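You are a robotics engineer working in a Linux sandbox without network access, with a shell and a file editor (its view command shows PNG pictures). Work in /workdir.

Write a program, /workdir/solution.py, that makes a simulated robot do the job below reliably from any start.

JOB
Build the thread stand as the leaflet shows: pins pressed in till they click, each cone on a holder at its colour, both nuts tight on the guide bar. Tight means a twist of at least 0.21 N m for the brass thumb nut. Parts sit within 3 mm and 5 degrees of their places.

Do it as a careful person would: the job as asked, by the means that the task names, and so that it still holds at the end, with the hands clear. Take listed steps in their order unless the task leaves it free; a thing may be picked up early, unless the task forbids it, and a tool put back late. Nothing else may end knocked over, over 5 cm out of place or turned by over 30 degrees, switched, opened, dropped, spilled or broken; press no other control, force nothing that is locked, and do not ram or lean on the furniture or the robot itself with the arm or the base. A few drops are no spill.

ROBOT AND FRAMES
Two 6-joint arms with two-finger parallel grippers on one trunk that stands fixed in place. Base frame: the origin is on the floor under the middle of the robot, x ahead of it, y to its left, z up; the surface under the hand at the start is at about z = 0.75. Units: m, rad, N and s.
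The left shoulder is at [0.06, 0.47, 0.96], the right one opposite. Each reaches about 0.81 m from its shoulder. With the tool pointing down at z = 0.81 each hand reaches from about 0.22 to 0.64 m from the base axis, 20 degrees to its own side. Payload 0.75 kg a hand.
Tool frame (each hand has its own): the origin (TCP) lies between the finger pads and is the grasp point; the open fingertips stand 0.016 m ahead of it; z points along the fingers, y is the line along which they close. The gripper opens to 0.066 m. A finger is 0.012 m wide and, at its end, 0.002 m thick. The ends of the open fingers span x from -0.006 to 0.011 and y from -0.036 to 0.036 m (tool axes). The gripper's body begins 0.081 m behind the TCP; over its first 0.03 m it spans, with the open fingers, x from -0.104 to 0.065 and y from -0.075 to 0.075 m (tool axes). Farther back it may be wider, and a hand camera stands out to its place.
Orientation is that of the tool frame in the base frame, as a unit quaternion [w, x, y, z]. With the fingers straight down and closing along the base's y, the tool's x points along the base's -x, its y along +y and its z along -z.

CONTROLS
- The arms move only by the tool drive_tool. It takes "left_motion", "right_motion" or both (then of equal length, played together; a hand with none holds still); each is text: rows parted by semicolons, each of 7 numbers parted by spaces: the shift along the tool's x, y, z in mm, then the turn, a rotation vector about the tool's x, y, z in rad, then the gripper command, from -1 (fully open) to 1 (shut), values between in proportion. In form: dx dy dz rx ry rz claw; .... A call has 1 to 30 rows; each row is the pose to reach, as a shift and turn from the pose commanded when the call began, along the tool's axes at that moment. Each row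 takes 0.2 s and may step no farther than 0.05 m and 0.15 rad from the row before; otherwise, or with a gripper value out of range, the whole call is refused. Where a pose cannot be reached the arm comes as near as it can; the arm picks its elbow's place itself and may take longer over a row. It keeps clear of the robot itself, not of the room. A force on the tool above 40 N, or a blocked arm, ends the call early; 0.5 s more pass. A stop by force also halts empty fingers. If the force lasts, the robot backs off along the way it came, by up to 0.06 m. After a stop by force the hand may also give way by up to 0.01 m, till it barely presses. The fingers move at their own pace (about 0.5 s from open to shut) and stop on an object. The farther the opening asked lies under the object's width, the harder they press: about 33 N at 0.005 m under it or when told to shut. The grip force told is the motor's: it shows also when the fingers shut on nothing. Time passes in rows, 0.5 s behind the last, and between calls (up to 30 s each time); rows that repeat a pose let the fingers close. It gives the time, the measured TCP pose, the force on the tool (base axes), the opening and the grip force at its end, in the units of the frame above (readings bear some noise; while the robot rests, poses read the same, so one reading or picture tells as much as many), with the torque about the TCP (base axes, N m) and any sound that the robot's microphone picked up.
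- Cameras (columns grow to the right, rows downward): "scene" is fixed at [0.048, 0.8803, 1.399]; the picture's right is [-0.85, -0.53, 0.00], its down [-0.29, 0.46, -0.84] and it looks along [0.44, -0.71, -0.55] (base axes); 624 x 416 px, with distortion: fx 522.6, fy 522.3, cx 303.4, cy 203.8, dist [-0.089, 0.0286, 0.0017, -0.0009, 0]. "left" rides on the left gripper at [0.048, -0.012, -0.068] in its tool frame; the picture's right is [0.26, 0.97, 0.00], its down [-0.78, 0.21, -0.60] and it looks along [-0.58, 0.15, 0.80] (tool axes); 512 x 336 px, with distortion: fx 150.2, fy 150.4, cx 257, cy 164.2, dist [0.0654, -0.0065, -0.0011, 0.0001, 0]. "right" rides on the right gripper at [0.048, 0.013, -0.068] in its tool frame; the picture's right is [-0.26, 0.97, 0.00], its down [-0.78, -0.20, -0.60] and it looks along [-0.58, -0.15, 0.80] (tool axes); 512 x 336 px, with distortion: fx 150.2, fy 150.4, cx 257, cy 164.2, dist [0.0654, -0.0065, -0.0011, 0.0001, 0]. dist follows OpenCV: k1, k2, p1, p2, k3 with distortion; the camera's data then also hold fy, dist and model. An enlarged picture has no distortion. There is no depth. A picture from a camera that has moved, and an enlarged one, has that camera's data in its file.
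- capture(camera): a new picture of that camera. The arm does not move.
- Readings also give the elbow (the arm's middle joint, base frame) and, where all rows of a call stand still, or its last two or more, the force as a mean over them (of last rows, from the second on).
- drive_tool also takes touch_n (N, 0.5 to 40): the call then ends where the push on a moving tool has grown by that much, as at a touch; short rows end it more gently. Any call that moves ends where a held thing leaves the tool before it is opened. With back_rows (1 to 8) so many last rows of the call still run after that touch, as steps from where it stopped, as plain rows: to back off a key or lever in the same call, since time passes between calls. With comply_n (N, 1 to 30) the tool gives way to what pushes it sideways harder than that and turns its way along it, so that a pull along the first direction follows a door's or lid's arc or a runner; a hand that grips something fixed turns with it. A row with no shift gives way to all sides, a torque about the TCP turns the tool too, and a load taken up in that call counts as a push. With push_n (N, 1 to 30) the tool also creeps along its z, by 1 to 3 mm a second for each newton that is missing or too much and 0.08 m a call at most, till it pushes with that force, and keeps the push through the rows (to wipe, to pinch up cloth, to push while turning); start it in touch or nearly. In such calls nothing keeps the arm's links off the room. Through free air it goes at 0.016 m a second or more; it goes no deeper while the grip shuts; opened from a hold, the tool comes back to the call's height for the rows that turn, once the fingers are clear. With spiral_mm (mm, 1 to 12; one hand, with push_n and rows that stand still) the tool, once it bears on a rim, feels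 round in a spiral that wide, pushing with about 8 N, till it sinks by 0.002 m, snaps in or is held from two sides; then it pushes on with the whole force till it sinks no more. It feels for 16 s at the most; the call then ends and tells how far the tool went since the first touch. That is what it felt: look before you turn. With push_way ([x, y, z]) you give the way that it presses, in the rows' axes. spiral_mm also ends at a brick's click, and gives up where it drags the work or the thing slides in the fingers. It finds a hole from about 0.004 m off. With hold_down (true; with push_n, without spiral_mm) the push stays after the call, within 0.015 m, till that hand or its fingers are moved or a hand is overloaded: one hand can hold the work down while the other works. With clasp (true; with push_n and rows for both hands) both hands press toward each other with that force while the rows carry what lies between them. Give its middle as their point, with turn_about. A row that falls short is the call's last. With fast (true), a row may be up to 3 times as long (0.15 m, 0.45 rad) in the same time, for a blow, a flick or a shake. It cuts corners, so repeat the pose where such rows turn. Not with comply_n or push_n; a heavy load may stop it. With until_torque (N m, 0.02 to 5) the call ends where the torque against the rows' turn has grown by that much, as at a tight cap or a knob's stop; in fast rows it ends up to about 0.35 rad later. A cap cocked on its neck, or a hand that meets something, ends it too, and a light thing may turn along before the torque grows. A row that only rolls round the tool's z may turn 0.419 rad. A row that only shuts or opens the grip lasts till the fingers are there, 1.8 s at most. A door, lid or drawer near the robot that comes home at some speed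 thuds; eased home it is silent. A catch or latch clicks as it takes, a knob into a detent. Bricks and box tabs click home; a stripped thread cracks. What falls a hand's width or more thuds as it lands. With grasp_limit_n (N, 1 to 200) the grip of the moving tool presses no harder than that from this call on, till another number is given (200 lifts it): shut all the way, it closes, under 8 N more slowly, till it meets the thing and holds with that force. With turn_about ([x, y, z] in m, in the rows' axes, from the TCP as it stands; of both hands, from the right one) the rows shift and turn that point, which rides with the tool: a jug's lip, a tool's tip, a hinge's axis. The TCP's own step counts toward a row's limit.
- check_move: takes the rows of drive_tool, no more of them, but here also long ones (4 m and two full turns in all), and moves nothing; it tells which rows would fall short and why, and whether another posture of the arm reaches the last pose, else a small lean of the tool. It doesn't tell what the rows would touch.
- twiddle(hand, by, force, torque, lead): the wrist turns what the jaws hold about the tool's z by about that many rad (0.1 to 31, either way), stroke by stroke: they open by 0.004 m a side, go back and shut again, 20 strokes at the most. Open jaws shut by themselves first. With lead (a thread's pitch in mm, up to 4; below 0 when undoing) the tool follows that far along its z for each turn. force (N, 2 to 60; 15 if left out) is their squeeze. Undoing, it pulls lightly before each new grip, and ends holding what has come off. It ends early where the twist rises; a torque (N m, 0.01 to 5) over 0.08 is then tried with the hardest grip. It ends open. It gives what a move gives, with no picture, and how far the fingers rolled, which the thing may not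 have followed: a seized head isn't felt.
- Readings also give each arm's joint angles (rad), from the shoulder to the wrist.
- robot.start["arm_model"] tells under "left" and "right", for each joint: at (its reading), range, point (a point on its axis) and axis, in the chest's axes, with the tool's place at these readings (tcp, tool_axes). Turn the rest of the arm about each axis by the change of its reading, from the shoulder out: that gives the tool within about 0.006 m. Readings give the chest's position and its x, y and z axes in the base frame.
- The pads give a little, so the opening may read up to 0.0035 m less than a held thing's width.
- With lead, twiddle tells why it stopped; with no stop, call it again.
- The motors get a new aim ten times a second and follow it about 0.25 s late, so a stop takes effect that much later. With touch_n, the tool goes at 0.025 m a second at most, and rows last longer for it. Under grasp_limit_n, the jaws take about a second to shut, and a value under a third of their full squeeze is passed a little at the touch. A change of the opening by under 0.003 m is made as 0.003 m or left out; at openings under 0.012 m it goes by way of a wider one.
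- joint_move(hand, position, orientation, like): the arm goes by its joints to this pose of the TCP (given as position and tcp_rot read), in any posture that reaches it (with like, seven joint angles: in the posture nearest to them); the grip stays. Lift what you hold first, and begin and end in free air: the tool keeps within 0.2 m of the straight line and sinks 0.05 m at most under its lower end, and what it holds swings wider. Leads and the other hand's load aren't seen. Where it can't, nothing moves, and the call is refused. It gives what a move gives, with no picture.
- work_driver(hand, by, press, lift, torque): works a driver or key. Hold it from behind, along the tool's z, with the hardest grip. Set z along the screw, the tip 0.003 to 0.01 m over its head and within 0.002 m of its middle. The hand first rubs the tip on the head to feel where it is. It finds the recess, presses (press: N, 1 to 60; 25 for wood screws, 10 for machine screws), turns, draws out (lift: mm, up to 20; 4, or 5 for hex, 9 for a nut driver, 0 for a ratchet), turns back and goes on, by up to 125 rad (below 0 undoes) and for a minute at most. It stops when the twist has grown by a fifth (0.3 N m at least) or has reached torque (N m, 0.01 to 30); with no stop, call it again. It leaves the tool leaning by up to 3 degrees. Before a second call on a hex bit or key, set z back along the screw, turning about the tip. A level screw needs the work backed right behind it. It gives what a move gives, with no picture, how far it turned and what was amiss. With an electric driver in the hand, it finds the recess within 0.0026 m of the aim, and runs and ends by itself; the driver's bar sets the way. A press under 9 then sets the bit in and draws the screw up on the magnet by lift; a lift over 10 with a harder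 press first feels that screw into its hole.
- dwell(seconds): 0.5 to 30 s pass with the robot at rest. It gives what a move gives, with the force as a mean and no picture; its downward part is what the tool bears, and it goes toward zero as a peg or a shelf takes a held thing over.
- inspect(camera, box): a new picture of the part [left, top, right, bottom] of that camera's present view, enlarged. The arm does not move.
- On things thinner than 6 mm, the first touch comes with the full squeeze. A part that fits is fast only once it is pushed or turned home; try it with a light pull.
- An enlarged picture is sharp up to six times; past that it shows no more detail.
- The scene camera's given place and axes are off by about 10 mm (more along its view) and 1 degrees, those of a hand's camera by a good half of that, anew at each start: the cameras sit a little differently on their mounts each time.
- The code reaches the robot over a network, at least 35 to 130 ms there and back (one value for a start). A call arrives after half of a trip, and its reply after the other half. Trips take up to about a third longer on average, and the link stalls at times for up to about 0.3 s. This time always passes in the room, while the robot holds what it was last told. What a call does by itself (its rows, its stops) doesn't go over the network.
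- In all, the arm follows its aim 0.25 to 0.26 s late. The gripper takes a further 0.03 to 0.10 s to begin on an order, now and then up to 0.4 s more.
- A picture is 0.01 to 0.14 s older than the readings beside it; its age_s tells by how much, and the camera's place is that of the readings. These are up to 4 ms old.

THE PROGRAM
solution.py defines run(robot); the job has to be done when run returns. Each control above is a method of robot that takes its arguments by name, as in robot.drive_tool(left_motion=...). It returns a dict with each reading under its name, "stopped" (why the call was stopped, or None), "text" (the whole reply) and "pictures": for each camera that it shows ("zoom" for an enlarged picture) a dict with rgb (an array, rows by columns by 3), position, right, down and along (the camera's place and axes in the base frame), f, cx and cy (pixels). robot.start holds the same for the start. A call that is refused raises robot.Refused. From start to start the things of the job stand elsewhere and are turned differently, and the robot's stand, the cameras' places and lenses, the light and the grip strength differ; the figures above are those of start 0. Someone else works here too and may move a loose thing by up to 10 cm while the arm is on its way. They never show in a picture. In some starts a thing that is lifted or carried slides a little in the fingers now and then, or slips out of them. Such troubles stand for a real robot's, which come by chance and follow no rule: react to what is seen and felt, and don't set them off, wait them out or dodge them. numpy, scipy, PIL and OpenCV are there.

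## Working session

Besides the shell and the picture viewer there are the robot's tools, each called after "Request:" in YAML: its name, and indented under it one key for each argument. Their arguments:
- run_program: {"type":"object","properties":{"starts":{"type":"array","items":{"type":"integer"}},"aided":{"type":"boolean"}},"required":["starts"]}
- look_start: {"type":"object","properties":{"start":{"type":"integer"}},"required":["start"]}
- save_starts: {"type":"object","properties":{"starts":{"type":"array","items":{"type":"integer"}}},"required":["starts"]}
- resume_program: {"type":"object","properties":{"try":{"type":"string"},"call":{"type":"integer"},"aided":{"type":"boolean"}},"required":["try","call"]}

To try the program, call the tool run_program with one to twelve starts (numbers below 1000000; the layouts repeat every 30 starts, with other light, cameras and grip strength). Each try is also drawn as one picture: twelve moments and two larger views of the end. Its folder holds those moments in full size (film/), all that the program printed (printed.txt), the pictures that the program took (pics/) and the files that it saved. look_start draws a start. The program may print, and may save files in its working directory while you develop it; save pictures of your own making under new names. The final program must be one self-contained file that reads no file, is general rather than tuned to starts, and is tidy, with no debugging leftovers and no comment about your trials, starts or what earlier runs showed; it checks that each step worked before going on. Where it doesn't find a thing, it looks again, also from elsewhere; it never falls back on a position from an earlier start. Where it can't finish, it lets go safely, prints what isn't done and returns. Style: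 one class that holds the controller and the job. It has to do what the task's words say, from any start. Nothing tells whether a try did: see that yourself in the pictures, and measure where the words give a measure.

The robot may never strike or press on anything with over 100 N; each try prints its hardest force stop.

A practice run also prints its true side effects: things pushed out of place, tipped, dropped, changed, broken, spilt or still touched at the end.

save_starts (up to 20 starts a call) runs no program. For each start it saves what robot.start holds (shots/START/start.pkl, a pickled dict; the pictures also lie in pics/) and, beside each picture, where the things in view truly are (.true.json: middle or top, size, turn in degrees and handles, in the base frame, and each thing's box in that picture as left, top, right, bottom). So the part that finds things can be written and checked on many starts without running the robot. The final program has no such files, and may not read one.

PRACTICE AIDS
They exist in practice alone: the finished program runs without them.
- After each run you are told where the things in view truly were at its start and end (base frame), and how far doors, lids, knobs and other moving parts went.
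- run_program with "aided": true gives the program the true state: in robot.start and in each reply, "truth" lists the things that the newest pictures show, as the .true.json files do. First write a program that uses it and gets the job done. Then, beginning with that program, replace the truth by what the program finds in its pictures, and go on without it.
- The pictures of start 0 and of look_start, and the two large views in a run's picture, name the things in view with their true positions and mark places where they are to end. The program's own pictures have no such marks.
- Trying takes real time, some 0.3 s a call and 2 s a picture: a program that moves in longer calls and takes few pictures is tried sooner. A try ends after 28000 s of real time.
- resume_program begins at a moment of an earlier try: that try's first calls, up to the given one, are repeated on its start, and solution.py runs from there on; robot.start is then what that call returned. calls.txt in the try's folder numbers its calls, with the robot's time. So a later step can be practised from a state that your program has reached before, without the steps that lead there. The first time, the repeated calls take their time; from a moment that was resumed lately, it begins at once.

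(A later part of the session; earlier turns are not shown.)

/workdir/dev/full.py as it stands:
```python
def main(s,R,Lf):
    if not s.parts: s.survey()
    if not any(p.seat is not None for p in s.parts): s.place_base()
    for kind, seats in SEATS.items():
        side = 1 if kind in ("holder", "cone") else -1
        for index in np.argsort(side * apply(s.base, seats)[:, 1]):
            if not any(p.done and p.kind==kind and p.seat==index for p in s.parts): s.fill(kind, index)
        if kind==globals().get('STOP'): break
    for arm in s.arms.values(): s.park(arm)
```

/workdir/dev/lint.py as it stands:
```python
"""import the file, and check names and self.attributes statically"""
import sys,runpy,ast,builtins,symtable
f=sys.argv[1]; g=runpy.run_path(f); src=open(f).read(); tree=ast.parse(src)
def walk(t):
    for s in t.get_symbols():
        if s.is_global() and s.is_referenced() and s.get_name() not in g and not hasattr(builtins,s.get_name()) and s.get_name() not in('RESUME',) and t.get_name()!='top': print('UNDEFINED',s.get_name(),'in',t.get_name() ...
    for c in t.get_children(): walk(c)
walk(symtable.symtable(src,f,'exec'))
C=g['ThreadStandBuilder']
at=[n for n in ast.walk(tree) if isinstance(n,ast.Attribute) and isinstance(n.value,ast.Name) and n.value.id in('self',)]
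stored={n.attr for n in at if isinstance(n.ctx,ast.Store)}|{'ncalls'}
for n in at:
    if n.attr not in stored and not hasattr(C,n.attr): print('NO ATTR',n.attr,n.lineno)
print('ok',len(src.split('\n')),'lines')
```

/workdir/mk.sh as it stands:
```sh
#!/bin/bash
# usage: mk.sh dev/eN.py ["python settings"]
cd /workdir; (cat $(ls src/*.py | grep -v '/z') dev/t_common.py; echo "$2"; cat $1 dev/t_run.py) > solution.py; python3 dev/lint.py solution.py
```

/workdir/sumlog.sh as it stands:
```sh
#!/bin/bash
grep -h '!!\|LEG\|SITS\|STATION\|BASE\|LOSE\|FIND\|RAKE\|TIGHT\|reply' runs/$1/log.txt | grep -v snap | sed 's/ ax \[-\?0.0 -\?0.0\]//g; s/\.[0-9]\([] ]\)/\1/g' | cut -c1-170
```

Request:
resume_program:
  try: "065_start267"
  call: 421

```text
start 267: the program ran to its end; ended at 661 s after 85 calls; force stops 0; side effects: none; picture: runs/067_start267/film.png
truly, at the start (base frame, m): thread stand base middle [0.455, -0.075, 0.778], turned -83.0 degrees; cone holder middle [0.34, 0.175, 0.779], turned -90.0 degrees; red thread cone middle [0.5, 0.265, 0.811], turned -90.0 degrees; cone holder middle [0.42, 0.175, 0.779], turned -90.0 degrees; yellow thread cone middle [0.328, 0.388, 0.803], turned 175.0 degrees; cone holder middle [0.5, 0.175, 0.779], turned -90.0 degrees; green thread cone middle [0.611, 0.261, 0.811], turned 145.0 degrees; cone holder middle [0.58, 0.175, 0.779], turned -90.0 degrees; blue thread cone middle [0.507, 0.38, 0.803], turned 80.0 degrees; square mast middle [0.425, -0.474, 0.861], turned -90.0 degrees; square mast middle [0.425, -0.538, 0.861], turned -90.0 degrees; thread guide bar middle [0.319, -0.41, 0.772], turned -90.0 degrees; spool pin middle [0.425, -0.278, 0.8], turned -90.0 degrees; spool pin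 middle [0.425, -0.323, 0.8], turned -90.0 degrees; spool pin middle [0.425, -0.368, 0.8], turned -90.0 degrees; spool pin middle [0.425, -0.413, 0.8], turned -90.0 degrees
truly, at the end (base frame, m): thread stand base middle [0.354, -0.06, 0.778], turned -83.0 degrees; cone holder middle [0.353, -0.169, 0.787], turned -7.0 degrees; red thread cone middle [0.328, 0.046, 0.823], turned -115.0 degrees; cone holder middle [0.337, -0.025, 0.787], turned -111.0 degrees; yellow thread cone middle [0.338, -0.026, 0.823], turned 80.0 degrees; cone holder middle [0.328, 0.046, 0.787], turned -109.0 degrees; green thread cone middle [0.345, -0.097, 0.823], turned 107.0 degrees; cone holder middle [0.345, -0.096, 0.787], turned -157.0 degrees; blue thread cone middle [0.354, -0.169, 0.823], turned 132.0 degrees; square mast middle [0.385, 0.08, 0.869], turned 97.0 degrees; square mast middle [0.417, -0.188, 0.869], turned -83.0 degrees; thread guide bar middle [0.319, -0.41, 0.772], turned -90.0 degrees; spool pin middle [0.328, 0.046, 0.796], turned -107.0 degrees; spool pin middle [0.337, -0.025, 0.796], turned -124.0 degrees; spool pin middle [0.345, -0.097, 0.797], turned 9.0 degrees; brass thumb nut middle [0.372, -0.36, 0.766], turned -90.0 degrees
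resume ('065_start267', 421)
done [4, 4, 4, 2, 0, 0] wall 219 cpu 3 sim 660.9
```

```bash
cd /workdir; grep -h '!!\|LOWERED\|SITS\|FELT\|LEG' runs/$(ls runs | tail -1)/log.txt | cut -c1-120 | sed 's/  */ /g'
```

```text
559 c421 LEG mast [422.0 -477.0 758.0] ax [0.0 0.0] yaw -90 cost 4.7 right grasp 124 [-90 30 0] to 0 [381.4 76.9 766.6]
597 c447 FELT [387.5 89.6 929.6] F [4 5 11] gap 0.0133
610 c460 LOWERED mast [2.3 -0.0 15.2]
614 c465 SITS mast True [1.3 1.5 -0.4] ax [-0.2 0.2] yaw 180
614 c465 LEG mast [422.0 -541.0 758.0] ax [0.0 0.0] yaw -90 cost 3.1 right grasp 137 [-0 15 0] to 1 [414.2 -191.1 766.7
641 c487 FELT [422.5 -182.3 942.1] F [1 2 12] gap 0.0133
653 c500 LOWERED mast [1.5 1.1 0.1]
658 c505 SITS mast True [-0.2 2.3 -2.7] ax [-0.1 0.1] yaw 91
```

```bash
cd /workdir; ./mk.sh dev/full.py
```

```text
ok 2413 lines
```

Request:
run_program:
  starts: [302,303,305,306,311,314]

```text
start 302: the program ran to its end; ended at 1140 s after 662 calls; force stops 0; side effects: none; picture: runs/068_start302/film.png
truly, at the start (base frame, m): thread stand base middle [0.521, -0.021, 0.778], turned -91.0 degrees; cone holder middle [0.34, 0.225, 0.779], turned -90.0 degrees; red thread cone middle [0.466, 0.386, 0.807], turned -81.0 degrees; cone holder middle [0.42, 0.225, 0.779], turned -90.0 degrees; yellow thread cone middle [0.34, 0.315, 0.811], turned -90.0 degrees; cone holder middle [0.5, 0.225, 0.779], turned -90.0 degrees; green thread cone middle [0.639, 0.274, 0.808], turned 175.0 degrees; cone holder middle [0.581, 0.182, 0.779], turned -172.0 degrees; blue thread cone middle [0.35, 0.434, 0.803], turned 18.0 degrees; square mast middle [0.431, -0.425, 0.861], turned -89.0 degrees; square mast middle [0.431, -0.489, 0.861],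 turned -89.0 degrees; thread guide bar middle [0.324, -0.362, 0.772], turned -89.0 degrees; spool pin middle [0.429, -0.229, 0.8], turned -89.0 degrees; spool pin middle [0.429, -0.274, 0.8], turned -89.0 degrees; spool pin middle [0.43, -0.319, 0.8], turned -89.0 degrees; spool pin middle [0.43, -0.364, 0.8], turned -89.0 degrees
truly, at the end (base frame, m): thread stand base middle [0.341, -0.03, 0.778], turned -91.0 degrees; cone holder middle [0.34, 0.225, 0.779], turned -90.0 degrees; red thread cone middle [0.466, 0.386, 0.807], turned -81.0 degrees; cone holder middle [0.42, 0.225, 0.779], turned -90.0 degrees; yellow thread cone middle [0.34, 0.315, 0.811], turned -90.0 degrees; cone holder middle [0.555, 0.095, 0.771], turned -39.0 degrees; green thread cone middle [0.639, 0.274, 0.808], turned 175.0 degrees; cone holder middle [0.469, 0.122, 0.771], turned 101.0 degrees; blue thread cone middle [0.35, 0.434, 0.803], turned 18.0 degrees; square mast middle [0.431, -0.425, 0.861], turned -89.0 degrees; square mast middle [0.431, -0.489, 0.861], turned -89.0 degrees; thread guide bar middle [0.324, -0.362, 0.772], turned -89.0 degrees; spool pin middle [0.331, 0.078, 0.796], turned -124.0 degrees; spool pin middle [0.329, 0.006, 0.796], turned -120.0 degrees; spool pin middle [0.327, -0.065, 0.796], turned 20.0 degrees; spool pin middle [0.326, -0.136, 0.796], turned 155.0 degrees
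378 c246 !! Setback the base is not where it was
433 c278 !! Setback the base is not where it was
487 c309 !! Setback the base is not where it was
542 c340 !! Setback the base is not where it was
598 c372 !! Setback the base is not where it was
653 c404 !! Setback the base is not where it was
709 c436 !! Setback the base is not where it was
767 c468 !! Setback the base is not where it was
826 c500 !! Setback the base is not where it was
886 c532 !! Setback the base is not where it was
944 c562 !! Setback the base is not where it was
1005 c593 !! Setback the base is not where it was
1066 c624 !! Setback the base is not where it was
1128 c654 !! Setback the base is not where it was
1140 c662 !! Unfinished a holder could not be fitted
Unfinished('a holder could not be fitted')
done [4, 0, 0, 0, 0, 0] wall 1285 cpu 155 sim 1139.8

start 303: the program ran to its end; ended at 1301 s after 911 calls; force stops 0; side effects: none; picture: runs/068_start303/film.png
truly, at the start (base frame, m): thread stand base middle [0.485, -0.057, 0.778], turned -107.0 degrees; cone holder middle [0.34, 0.175, 0.779], turned -90.0 degrees; red thread cone middle [0.5, 0.265, 0.811], turned -90.0 degrees; cone holder middle [0.42, 0.175, 0.779], turned -90.0 degrees; yellow thread cone middle [0.34, 0.265, 0.811], turned -90.0 degrees; cone holder middle [0.5, 0.175, 0.779], turned -90.0 degrees; green thread cone middle [0.673, 0.26, 0.802], turned -47.0 degrees; cone holder middle [0.58, 0.175, 0.779], turned -90.0 degrees; blue thread cone middle [0.442, 0.386, 0.803], turned -34.0 degrees; square mast middle [0.435, -0.48, 0.861], turned -90.0 degrees; square mast middle [0.435, -0.544, 0.861], turned -90.0 degrees; thread guide bar middle [0.329, -0.416, 0.772], turned -90.0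 degrees; spool pin middle [0.435, -0.284, 0.8], turned -90.0 degrees; spool pin middle [0.435, -0.329, 0.8], turned -90.0 degrees; spool pin middle [0.435, -0.374, 0.8], turned -90.0 degrees; spool pin middle [0.435, -0.419, 0.8], turned -90.0 degrees
truly, at the end (base frame, m): thread stand base middle [0.34, -0.061, 0.778], turned -91.0 degrees; cone holder middle [0.325, -0.169, 0.787], turned -14.0 degrees; red thread cone middle [0.329, 0.047, 0.823], turned -121.0 degrees; cone holder middle [0.327, -0.025, 0.787], turned -106.0 degrees; yellow thread cone middle [0.327, -0.026, 0.823], turned -93.0 degrees; cone holder middle [0.329, 0.047, 0.787], turned -122.0 degrees; green thread cone middle [0.326, -0.097, 0.823], turned -128.0 degrees; cone holder middle [0.326, -0.096, 0.787], turned -106.0 degrees; blue thread cone middle [0.325, -0.169, 0.823], turned 22.0 degrees; square mast middle [0.389, 0.073, 0.869], turned 89.0 degrees; square mast middle [0.384, -0.196, 0.869], turned -92.0 degrees; thread guide bar middle [0.386, -0.062, 0.956], turned -91.0 degrees; brass thumb nut middle [0.388, 0.073, 0.968], turned -144.0 degrees; brass thumb nut middle [0.384, -0.196, 0.968], turned -85.0 degrees; mast board middle [0.385, -0.416, 0.768], turned -90.0 degrees; thread cone board middle [0.46, 0.22, 0.754], turned -90.0 degrees
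118 c50 !! Setback a move was cut short: stopped in row 11 (left hand): the held thing left the tool; the commanded pose is now the measured one
1137 c809 !! Setback a nut lies otherwise than it seemed
done [4, 4, 4, 2, 1, 2] wall 1953 cpu 70 sim 1300.7

start 305: the program ran to its end; ended at 1142 s after 765 calls; force stops 1, the hardest at 40 N; side effects: none; picture: runs/068_start305/film.png
truly, at the start (base frame, m): thread stand base middle [0.422, -0.074, 0.778], turned -81.0 degrees; cone holder middle [0.238, 0.176, 0.779], turned -90.0 degrees; red thread cone middle [0.375, 0.371, 0.803], turned -109.0 degrees; cone holder middle [0.318, 0.175, 0.779], turned -90.0 degrees; yellow thread cone middle [0.239, 0.266, 0.811], turned -90.0 degrees; cone holder middle [0.398, 0.175, 0.779], turned -90.0 degrees; green thread cone middle [0.467, 0.334, 0.807], turned -105.0 degrees; cone holder middle [0.502, 0.18, 0.779], turned -94.0 degrees; blue thread cone middle [0.235, 0.372, 0.803], turned -132.0 degrees; square mast middle [0.325, -0.484, 0.861], turned -96.0 degrees; square mast middle [0.318, -0.547, 0.861], turned -96.0 degrees; thread guide bar middle [0.226, -0.409, 0.772], turned -96.0 degrees; spool pin middle [0.346, -0.289, 0.8], turned -96.0 degrees; spool pin middle [0.341, -0.334, 0.8], turned -96.0 degrees; spool pin middle [0.336, -0.378, 0.8], turned -96.0 degrees; spool pin middle [0.331, -0.423, 0.8], turned -96.0 degrees
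truly, at the end (base frame, m): thread stand base middle [0.289, -0.064, 0.778], turned -96.0 degrees; cone holder middle [0.265, -0.17, 0.787], turned -55.0 degrees; red thread cone middle [0.289, 0.044, 0.823], turned -162.0 degrees; cone holder middle [0.28, -0.027, 0.787], turned -113.0 degrees; yellow thread cone middle [0.279, -0.027, 0.823], turned -114.0 degrees; cone holder middle [0.289, 0.045, 0.787], turned -169.0 degrees; green thread cone middle [0.272, -0.1, 0.823], turned 100.0 degrees; cone holder middle [0.272, -0.098, 0.787], turned -132.0 degrees; blue thread cone middle [0.265, -0.169, 0.823], turned -63.0 degrees; square mast middle [0.351, 0.065, 0.869], turned 83.0 degrees; square mast middle [0.322, -0.203, 0.87], turned -6.0 degrees; thread guide bar middle [0.338, -0.068, 0.957], turned 84.0 degrees; brass thumb nut middle [0.352, 0.065, 0.969], turned -120.0 degrees; brass thumb nut middle [0.323, -0.202, 0.97], turned -25.0 degrees; mast board middle [0.283, -0.415, 0.768], turned -96.0 degrees; thread cone board middle [0.359, 0.22, 0.754], turned -90.0 degrees
253 c153 !! Setback a move was cut short: stopped in row 2 (right hand): the force on the tool passed its limit at 40 N (the readings are from after the stop); the commanded pose is now the measured one
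762 c533 !! Setback the bar does not go on the studs
798 c557 !! Setback a nut lies otherwise than it seemed
done [4, 4, 4, 2, 1, 2] wall 1899 cpu 60 sim 1141.5

start 306: the program ran to its end; ended at 872 s after 563 calls; force stops 0; side effects: none; picture: runs/068_start306/film.png
truly, at the start (base frame, m): thread stand base middle [0.489, -0.006, 0.778], turned -95.0 degrees; cone holder middle [0.29, 0.225, 0.779], turned -90.0 degrees; red thread cone middle [0.45, 0.315, 0.811], turned -90.0 degrees; cone holder middle [0.37, 0.225, 0.779], turned -90.0 degrees; yellow thread cone middle [0.29, 0.315, 0.811], turned -90.0 degrees; cone holder middle [0.45, 0.225, 0.779], turned -90.0 degrees; green thread cone middle [0.53, 0.315, 0.811], turned -90.0 degrees; cone holder middle [0.55, 0.224, 0.779], turned -169.0 degrees; blue thread cone middle [0.364, 0.354, 0.811], turned 174.0 degrees; square mast middle [0.393, -0.422, 0.861], turned -96.0 degrees; square mast middle [0.386, -0.486, 0.861], turned -96.0 degrees; thread guide bar middle [0.294, -0.348, 0.772], turned -96.0 degrees; spool pin middle [0.413, -0.227, 0.8], turned -96.0 degrees; spool pin middle [0.408, -0.272, 0.8], turned -96.0 degrees; spool pin middle [0.403, -0.317, 0.8], turned -96.0 degrees; spool pin middle [0.399, -0.362, 0.8], turned -96.0 degrees
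truly, at the end (base frame, m): thread stand base middle [0.34, -0.018, 0.778], turned -96.0 degrees; cone holder middle [0.33, 0.019, 0.787], turned -67.0 degrees; red thread cone middle [0.336, 0.09, 0.823], turned -123.0 degrees; cone holder middle [0.323, -0.053, 0.787], turned -177.0 degrees; yellow thread cone middle [0.33, 0.018, 0.823], turned -128.0 degrees; cone holder middle [0.338, 0.091, 0.787], turned -127.0 degrees; green thread cone middle [0.323, -0.055, 0.823], turned -136.0 degrees; cone holder middle [0.316, -0.124, 0.787], turned 90.0 degrees; blue thread cone middle [0.316, -0.125, 0.823], turned -148.0 degrees; square mast middle [0.392, -0.422, 0.861], turned -96.0 degrees; square mast middle [0.386, -0.486, 0.861], turned -96.0 degrees; thread guide bar middle [0.293, -0.348, 0.772], turned -96.0 degrees; brass thumb nut middle [0.341, -0.309, 0.766], turned 45.0 degrees; brass thumb nut middle [0.343, -0.437, 0.766], turned -116.0 degrees; mast board middle [0.349, -0.353, 0.768], turned -96.0 degrees; thread cone board middle [0.41, 0.27, 0.754], turned -90.0 degrees
491 c330 !! Setback a move was cut short: stopped in row 5 (left hand): the held thing left the tool; the commanded pose is now the measured one
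872 c563 !! Unfinished a mast could not be fitted
Unfinished('a mast could not be fitted')
done [4, 4, 4, 0, 0, 0] wall 1024 cpu 57 sim 872.0

start 311: the program ran to its end; ended at 1683 s after 1147 calls; force stops 0; side effects: none; picture: runs/068_start311/film.png
truly, at the start (base frame, m): thread stand base middle [0.407, 0.093, 0.778], turned -3.0 degrees; cone holder middle [0.273, 0.36, 0.779], turned -88.0 degrees; red thread cone middle [0.449, 0.573, 0.803], turned -23.0 degrees; cone holder middle [0.353, 0.362, 0.779], turned -88.0 degrees; yellow thread cone middle [0.27, 0.45, 0.811], turned -88.0 degrees; cone holder middle [0.433, 0.365, 0.779], turned -88.0 degrees; green thread cone middle [0.545, 0.544, 0.803], turned 161.0 degrees; cone holder middle [0.516, 0.359, 0.779], turned -169.0 degrees; blue thread cone middle [0.317, 0.57, 0.803], turned 14.0 degrees; square mast middle [0.38, -0.281, 0.861], turned -97.0 degrees; square mast middle [0.372, -0.344, 0.861], turned -97.0 degrees; thread guide bar middle [0.283, -0.204, 0.772], turned -97.0 degrees; spool pin middle [0.404, -0.086, 0.8], turned -97.0 degrees; spool pin middle [0.399, -0.131, 0.8], turned -97.0 degrees; spool pin middle [0.393, -0.176, 0.8], turned -97.0 degrees; spool pin middle [0.387, -0.22, 0.8], turned -97.0 degrees
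truly, at the end (base frame, m): thread stand base middle [0.285, 0.118, 0.778], turned 91.0 degrees; cone holder middle [0.296, 0.226, 0.787], turned -95.0 degrees; red thread cone middle [0.301, 0.011, 0.823], turned -95.0 degrees; yellow thread cone middle [0.299, 0.082, 0.823], turned -148.0 degrees; green thread cone middle [0.298, 0.155, 0.823], turned 91.0 degrees; blue thread cone middle [0.296, 0.225, 0.823], turned -54.0 degrees; square mast middle [0.241, -0.018, 0.869], turned 0.0 degrees; square mast middle [0.236, 0.252, 0.869], turned -89.0 degrees; thread guide bar middle [0.239, 0.118, 0.956], turned 91.0 degrees; brass thumb nut middle [0.236, 0.252, 0.968], turned -93.0 degrees; brass thumb nut middle [0.241, -0.018, 0.968], turned 53.0 degrees; thread cone board middle [0.392, 0.408, 0.754], turned -88.0 degrees; mast board middle [0.338, -0.211, 0.768], turned -97.0 degrees; bagged beige trousers middle [0.652, -0.323, 0.779], turned -103.0 degrees; open laundry bag middle [0.665, -0.327, 0.771]; folded sarong middle [0.653, -0.324, 0.759], turned -103.0 degrees
114 c51 !! Setback a move was cut short: stopped in row 18 (right hand): the held thing left the tool; the commanded pose is now the measured one
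506 c330 !! Setback the fingers have missed a holder
513 c339 !! Setback a holder lies otherwise than it seemed
959 c724 !! Setback the base is not where it was
1063 c783 !! Setback a nut is not where it was
1274 c919 !! Setback a nut is not where it was
done [4, 4, 4, 2, 1, 2] wall 2429 cpu 93 sim 1683.0

start 314: the program ran to its end; ended at 323 s after 225 calls; force stops 0; side effects: none; picture: runs/068_start314/film.png
truly, at the start (base frame, m): thread stand base middle [0.449, -0.09, 0.778], turned -1.0 degrees; cone holder middle [0.34, 0.175, 0.779], turned -90.0 degrees; red thread cone middle [0.53, 0.299, 0.811], turned 1.0 degrees; cone holder middle [0.42, 0.175, 0.779], turned -90.0 degrees; yellow thread cone middle [0.446, 0.361, 0.803], turned -59.0 degrees; cone holder middle [0.5, 0.175, 0.779], turned -90.0 degrees; green thread cone middle [0.614, 0.333, 0.807], turned 8.0 degrees; cone holder middle [0.627, 0.171, 0.778], turned 177.0 degrees; blue thread cone middle [0.42, 0.265, 0.811], turned -90.0 degrees; square mast middle [0.403, -0.472, 0.861], turned -91.0 degrees; square mast middle [0.403, -0.536, 0.861], turned -91.0 degrees; thread guide bar middle [0.298, -0.407, 0.772], turned -91.0 degrees; spool pin middle [0.406, -0.276, 0.8], turned -91.0 degrees; spool pin middle [0.405, -0.321, 0.8], turned -91.0 degrees; spool pin middle [0.405, -0.366, 0.8], turned -91.0 degrees; spool pin middle [0.404, -0.411, 0.8], turned -91.0 degrees
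truly, at the end (base frame, m): thread stand base middle [0.383, -0.077, 0.778], turned -68.0 degrees; cone holder middle [0.34, 0.175, 0.779], turned -90.0 degrees; red thread cone middle [0.53, 0.299, 0.811], turned 1.0 degrees; cone holder middle [0.42, 0.175, 0.779], turned -90.0 degrees; yellow thread cone middle [0.446, 0.361, 0.803], turned -59.0 degrees; cone holder middle [0.5, 0.175, 0.779], turned -90.0 degrees; green thread cone middle [0.614, 0.333, 0.807], turned 8.0 degrees; cone holder middle [0.627, 0.171, 0.778], turned 177.0 degrees; blue thread cone middle [0.42, 0.265, 0.811], turned -90.0 degrees; square mast middle [0.403, -0.472, 0.861], turned -91.0 degrees; square mast middle [0.403, -0.536, 0.861], turned -91.0 degrees; thread guide bar middle [0.298, -0.407, 0.772], turned -91.0 degrees; spool pin middle [0.342, 0.032, 0.801], turned -127.0 degrees; spool pin middle [0.405, -0.321, 0.8], turned -91.0 degrees; spool pin middle [0.404, -0.366, 0.8], turned -91.0 degrees; spool pin middle [0.404, -0.411, 0.8], turned -91.0 degrees
323 c225 !! Unfinished a pin could not be fitted
Unfinished('a pin could not be fitted')
done [0, 0, 0, 0, 0, 0] wall 384 cpu 39 sim 322.7
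```

```bash
cd /workdir; ls runs | tail -8; ./sumlog.sh 068_start302 | head -60
```

```text
066_start256
067_start267
068_start302
068_start303
068_start305
068_start306
068_start311
068_start314
75 c35   FIND cone red  ['[477 369 758] ax [-0 9] yaw 92']
75 c35   FIND cone yellow  ['[349 307 761] yaw 0']
75 c35   FIND cone green  ['[640 263 755] ax [11 -0] yaw -4']
75 c35   FIND cone blue  ['[359 427 754] yaw 0']
75 c35   FIND holder grey  ['[507 216 759] yaw 0', '[427 217 758] yaw 0', '[587 171 759] yaw 0', '[347 218 758] yaw 0']
75 c35 STATION [340 -40 750] yaw -92 ['[-92 30 0]', '[88 10 0]']
149 c65 STATION [343 -36 750] yaw -93 False
149 c65 BASE [343 -36 750] yaw -93
149 c66  LEG pin [428 -234 760] yaw -91 cost 3 right grasp 64 [89 20 0] to 0 [335 71 756] yaw 57
205 c109  LEG pin [427 -279 760] yaw -91 cost 3 right grasp 64 [89 10 0] to 1 [332 0 755] ax [0 -0] yaw 57
238 c137  LEG pin [426 -324 760] yaw -91 cost 3 right grasp 64 [-76 20 -0] to 2 [328 -71 756] ax [0 -0] yaw 27
288 c180  LEG pin [425 -369 760] yaw -91 cost 4 right grasp 60 [-91 38 0] to 3 [325 -144 755] ax [0 -0] yaw 148
355 c232  LEG holder [587 171 759] yaw 0 cost 8 left grasp 34 [15 35 0] to 3 [325 -143 765] ax [0 -0] yaw -63
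378 c246 !! Setback the base is not where it was
416 c265  LEG holder [507 216 759] yaw 0 cost 8 left grasp 34 [-105 35 0] to 3 [325 -144 766] yaw -63
433 c278 !! Setback the base is not where it was
472 c297  LEG holder [559 83 751] yaw 0 cost 7 left grasp 34 [-60 35 0] to 3 [325 -144 766] yaw -63
487 c309 !! Setback the base is not where it was
526 c328  LEG holder [560 83 751] yaw 0 cost 7 left grasp 34 [-60 35 0] to 3 [325 -144 766] yaw -63
542 c340 !! Setback the base is not where it was
581 c359  LEG holder [560 84 751] yaw 0 cost 7 left grasp 34 [-60 35 0] to 3 [325 -144 766] yaw -63
598 c372 !! Setback the base is not where it was
637 c391  LEG holder [559 84 751] yaw 0 cost 7 left grasp 34 [-60 35 0] to 3 [325 -144 766] yaw -63
653 c404 !! Setback the base is not where it was
693 c423  LEG holder [560 83 751] yaw 0 cost 7 left grasp 34 [-60 35 0] to 3 [325 -144 766] yaw -63
709 c436 !! Setback the base is not where it was
751 c455  LEG holder [559 84 751] yaw 0 cost 7 left grasp 34 [-60 35 0] to 3 [325 -144 766] yaw -63
767 c468 !! Setback the base is not where it was
809 c487  LEG holder [560 85 751] yaw 0 cost 8 left grasp 34 [-60 35 0] to 3 [325 -144 766] yaw -63
826 c500 !! Setback the base is not where it was
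868 c519  LEG holder [560 85 751] yaw 0 cost 7 left grasp 34 [-60 35 0] to 3 [325 -144 766] yaw -63
886 c532 !! Setback the base is not where it was
929 c551  LEG holder [560 83 751] yaw 0 cost 7 left grasp 34 [-60 35 0] to 3 [325 -144 766] yaw -63
944 c562 !! Setback the base is not where it was
988 c581  LEG holder [560 84 751] yaw 0 cost 7 left grasp 34 [-60 35 0] to 3 [325 -144 766] yaw -63
1005 c593 !! Setback the base is not where it was
1049 c612  LEG holder [560 84 751] yaw 0 cost 7 left grasp 34 [-60 35 0] to 3 [325 -144 766] yaw -63
1066 c624 !! Setback the base is not where it was
1111 c643  LEG holder [563 83 751] yaw 0 cost 7 left grasp 34 [-60 35 0] to 3 [325 -144 766] yaw -63
1128 c654 !! Setback the base is not where it was
1140 c662 !! Unfinished a holder could not be fitted
```

```bash
cd /workdir; wc -l src/*.py; cat dev/t_run.py
```

```text
   275 src/a1_head.py
   219 src/a2_shapes.py
   105 src/a3_space.py
   221 src/a4_maps.py
   255 src/b_arm.py
   254 src/c_plan.py
   274 src/d0_survey.py
   434 src/d_handle.py
   120 src/e_base.py
   138 src/f_job.py
    12 src/z_run.py
  2307 total

def _r(a,n=1): return '['+' '.join(f'{x:.{n}f}' for x in np.ravel(a))+']'
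def _P(P): return 'None' if P is None else f'{_r(P[:3,3]*1000)} ax {_r(np.degrees(P[:2,2]))} yaw {np.degrees(heading(P)):.0f}'
_fit=fit_shape; _fitb=fit_base; S=None; LOG=None
def fit_shape(views,shape,guess,frame,spread,balls=(),**kw):
    f=_fit(views,shape,guess,frame,spread,balls,**kw); kind=[k for k in SHAPES if SHAPES[k] is shape or HELD_SHAPES[k] is shape][0]
    if views and sys._getframe(1).f_code.co_name not in ('find','find_rod'):
        n=S.keep(list(views),kind,fit=(kind,guess,frame,spread,np.array(balls,np.float32),f))
        S.log(f'      #{n} {kind}',_P(f.pose),f'sh {f.share:.2f} mv',_r((f.pose[:3,3]-guess[:3,3])*1000))
    return f
def fit_base(view,guess,frame,spread,reaches,balls=()):
    f=_fitb(view,guess,frame,spread,reaches,balls); n=S.keep(view,'base',base=(guess,frame,spread,reaches,np.array(balls,np.float32),f))
    S.log(f'      #{n} base n {f.count} sh {f.share:.2f} mv',_r(to_twist(inverse(frame)@f.pose@inverse(guess)@frame)*[1000,1000,1000,57,57,57])); return f
def _wrap(name,before=None,after=None):
    old=getattr(ThreadStandBuilder,name); static=isinstance(ThreadStandBuilder.__dict__[name],staticmethod)
    def new(self,*a,**k):
        if before: before(self,*a,**k)
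        r=old(*a,**k) if static else old(self,*a,**k)
        if after: after(self,r,*a,**k)
        return r
    setattr(ThreadStandBuilder,name,new)
def _say(s,*a): s.log(*a); print(f"{s.reading['time']:.0f} c{s.ncalls}",*a)
_wrap('move',after=lambda s,r,arm,*T,**k: s.state(arm,'    move',T[-1]))
_wrap('travel',after=lambda s,r,arm,T,*a,**k: s.state(arm,f'    travel {arm.hand} {_r(T[:3,3],3)} {_r(np.degrees(tool_angles(T)),0)}',T))
_wrap('grip',after=lambda s,r,arm,*T,**k: s.state(arm,'    grip'))
_wrap('peck',after=lambda s,r,arm,T,d: s.state(arm,f'   peck {r*1000:.1f}',T))
_wrap('advance',before=lambda s,k,i: (s.checkpoint(),s.log('ADVANCE',k,i)))
_wrap('place_base',before=lambda s: (s.checkpoint(),[s.log(' part',p.kind,p.colour,_P(p.pose)) for p in s.parts],s.log('base',_P(s.base))),after=lambda s,r: s.log('BASE',_P(s.base)))
_wrap('best_station',after=lambda s,r: s.log('STATION',_P(r[0]),r[1] is not None and [_r(np.degrees(tool_angles(s.base@h)),0) for h in r[1]]))
_wrap('plan_leg',after=lambda s,r,p,g: s.log(' LEG',p.kind,_P(p.pose),r and f'cost {r.cost:.1f} {r.arm.hand} grasp {r.grasp[2,3]*1000:.0f} {_r(np.degrees(tool_angles(p.pose@r.grasp)),0)} to {r.seat} {_P(r.pose)}'))
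_wrap('is_home',after=lambda s,r,p: s.log('  SITS',p.kind,r,_P(inverse(s.seat_stop(p.kind,p.seat).pose)@p.pose)))
_wrap('press',before=lambda s,arm,T,*a: setattr(s,'_pt',T),after=lambda s,r,arm,T,*a: (s.state(arm,f'  PRESS {s.clicked}',T),setattr(s,'_pt',None)))
_wrap('follow',after=lambda s,r,arm,path,pushes=None,**k: getattr(s,'_pt',None) is not None and s.state(arm,f'     press {pushes[-1]:.0f} lead {_r((path[-1]-s._pt)[:2,3]*1000)}',s._pt))
_wrap('see_foot',after=lambda s,r,arm,m: s.log('     foot',_r(1000*(apply(s.tool(arm),arm.in_hand[:3,3])-apply(s.base,m)))))
_wrap('find',after=lambda s,r,v,kind,col,*a: s.log('  FIND',kind,col,s.keep(v,'find') if len(v)==4 else '',[_P(p) for p in r]))
_wrap('find_rod',after=lambda s,r,v,kind,z: s.log('  FIND',kind,s.keep(v,'rod',kind=kind,zone=z),_P(r)))
_wrap('dislodge',before=lambda s,p: s.log('  RAKE',p.kind,_P(p.pose)))
_wrap('calibrate',after=lambda s,r: s.log('   calib',_P(s.base)))
_wrap('call',after=lambda s,r,c,**k: (lambda e: e and s.log('   reply',c,e))([l for l in r['text'].split('\n') if not l.startswith(('left_','right_','chest','time')) and 'joints allow' not in l and not l.startswith('stops so far')]))
_wrap('twist',after=lambda s,r,arm: s.log('  TIGHT',r,f'{s.wound(arm):.2f}'))
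_wrap('lose',before=lambda s,p,*a: s.log('  LOSE',p.kind,p.colour,p.seat,_P(p.pose)))
_wrap('stick_in',after=lambda s,r,arm,seat,f: s.log('  STUCK IN',s.clicked,_r(1000*(s.tool(arm)-s.holding(arm,s.base@seat))[2,3])))
_wrap('lower',after=lambda s,r,arm,seat: s.log('  LOWERED',arm.held.kind,_r(1000*(s.tool(arm)-s.holding(arm,s.base@seat))[:3,3])))
_wrap('feel_down',after=lambda s,r,arm,d: s.state(arm,'  FELT'))
def _init(self,*a):
    Exception.__init__(self,*a); _say(S,'!!',type(self).__name__,*a)
Unfinished.__init__=_init
class _Counter:
    def __init__(s,robot,start): s._r=robot; s.start=start; s.Refused=robot.Refused
    def __getattr__(s,name):
        f=getattr(s._r,name)
        def g(**k): S.ncalls+=1; return f(**k)
        return g
import sys
def run(robot):
    global S,LOG
    import time,traceback,pickle; t0=time.time(); np.set_printoptions(suppress=True,linewidth=200); LOG=open('log.txt','w')
    now=start=robot.start
    global RESUME
    if now['time']>0.5:
        import glob
        for f in sorted(glob.glob('/workdir/runs/*/cp/index')):
            for l in open(f):
                c,t,*p=map(float,l.split())
                if abs(t-now['time'])<0.3 and np.abs(np.r_[now['left_position'],now['right_position']]-p).max()<0.003: RESUME=(f.split('/')[3],int(c))
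        print('resume',RESUME)
    if 'RESUME' in globals(): start=pickle.load(open(f'/workdir/runs/{RESUME[0]}/start.pkl','rb'))
    pickle.dump(start,open('start.pkl','wb'))
    S=s=ThreadStandBuilder(_Counter(robot,start)); s.ncalls=0
    if 'RESUME' in globals():
        s.__dict__.update(pickle.load(open(f'/workdir/runs/{RESUME[0]}/cp/{RESUME[1]}.pkl','rb'))); s.reading=now; s.clicked=False
        s.__dict__.setdefault('from_clutter',np.ones(GRID.shape[:2]))
        for p in s.parts:
            p.__dict__.setdefault('last_pose',None); p.__dict__.setdefault('blocked',False); p.last_seen=np.array([.45,.35,.75]) if p.last_seen is None else p.last_seen
        if 'left_position' not in now: s.reading=start; s.call('dwell',seconds=0.5)
    try: main(s,s.arms['right'],s.arms['left'])
    except Exception as e: print(repr(e) if isinstance(e,(Unfinished,KeyError)) else traceback.format_exc()[-600:]); s.log(traceback.format_exc())
    s.checkpoint(); print('done',[int(sum(p.done for p in s.of(k))) for k in SEATS],'wall',int(time.time()-t0),'cpu',int(time.process_time()),'sim',s.reading['time'])
```

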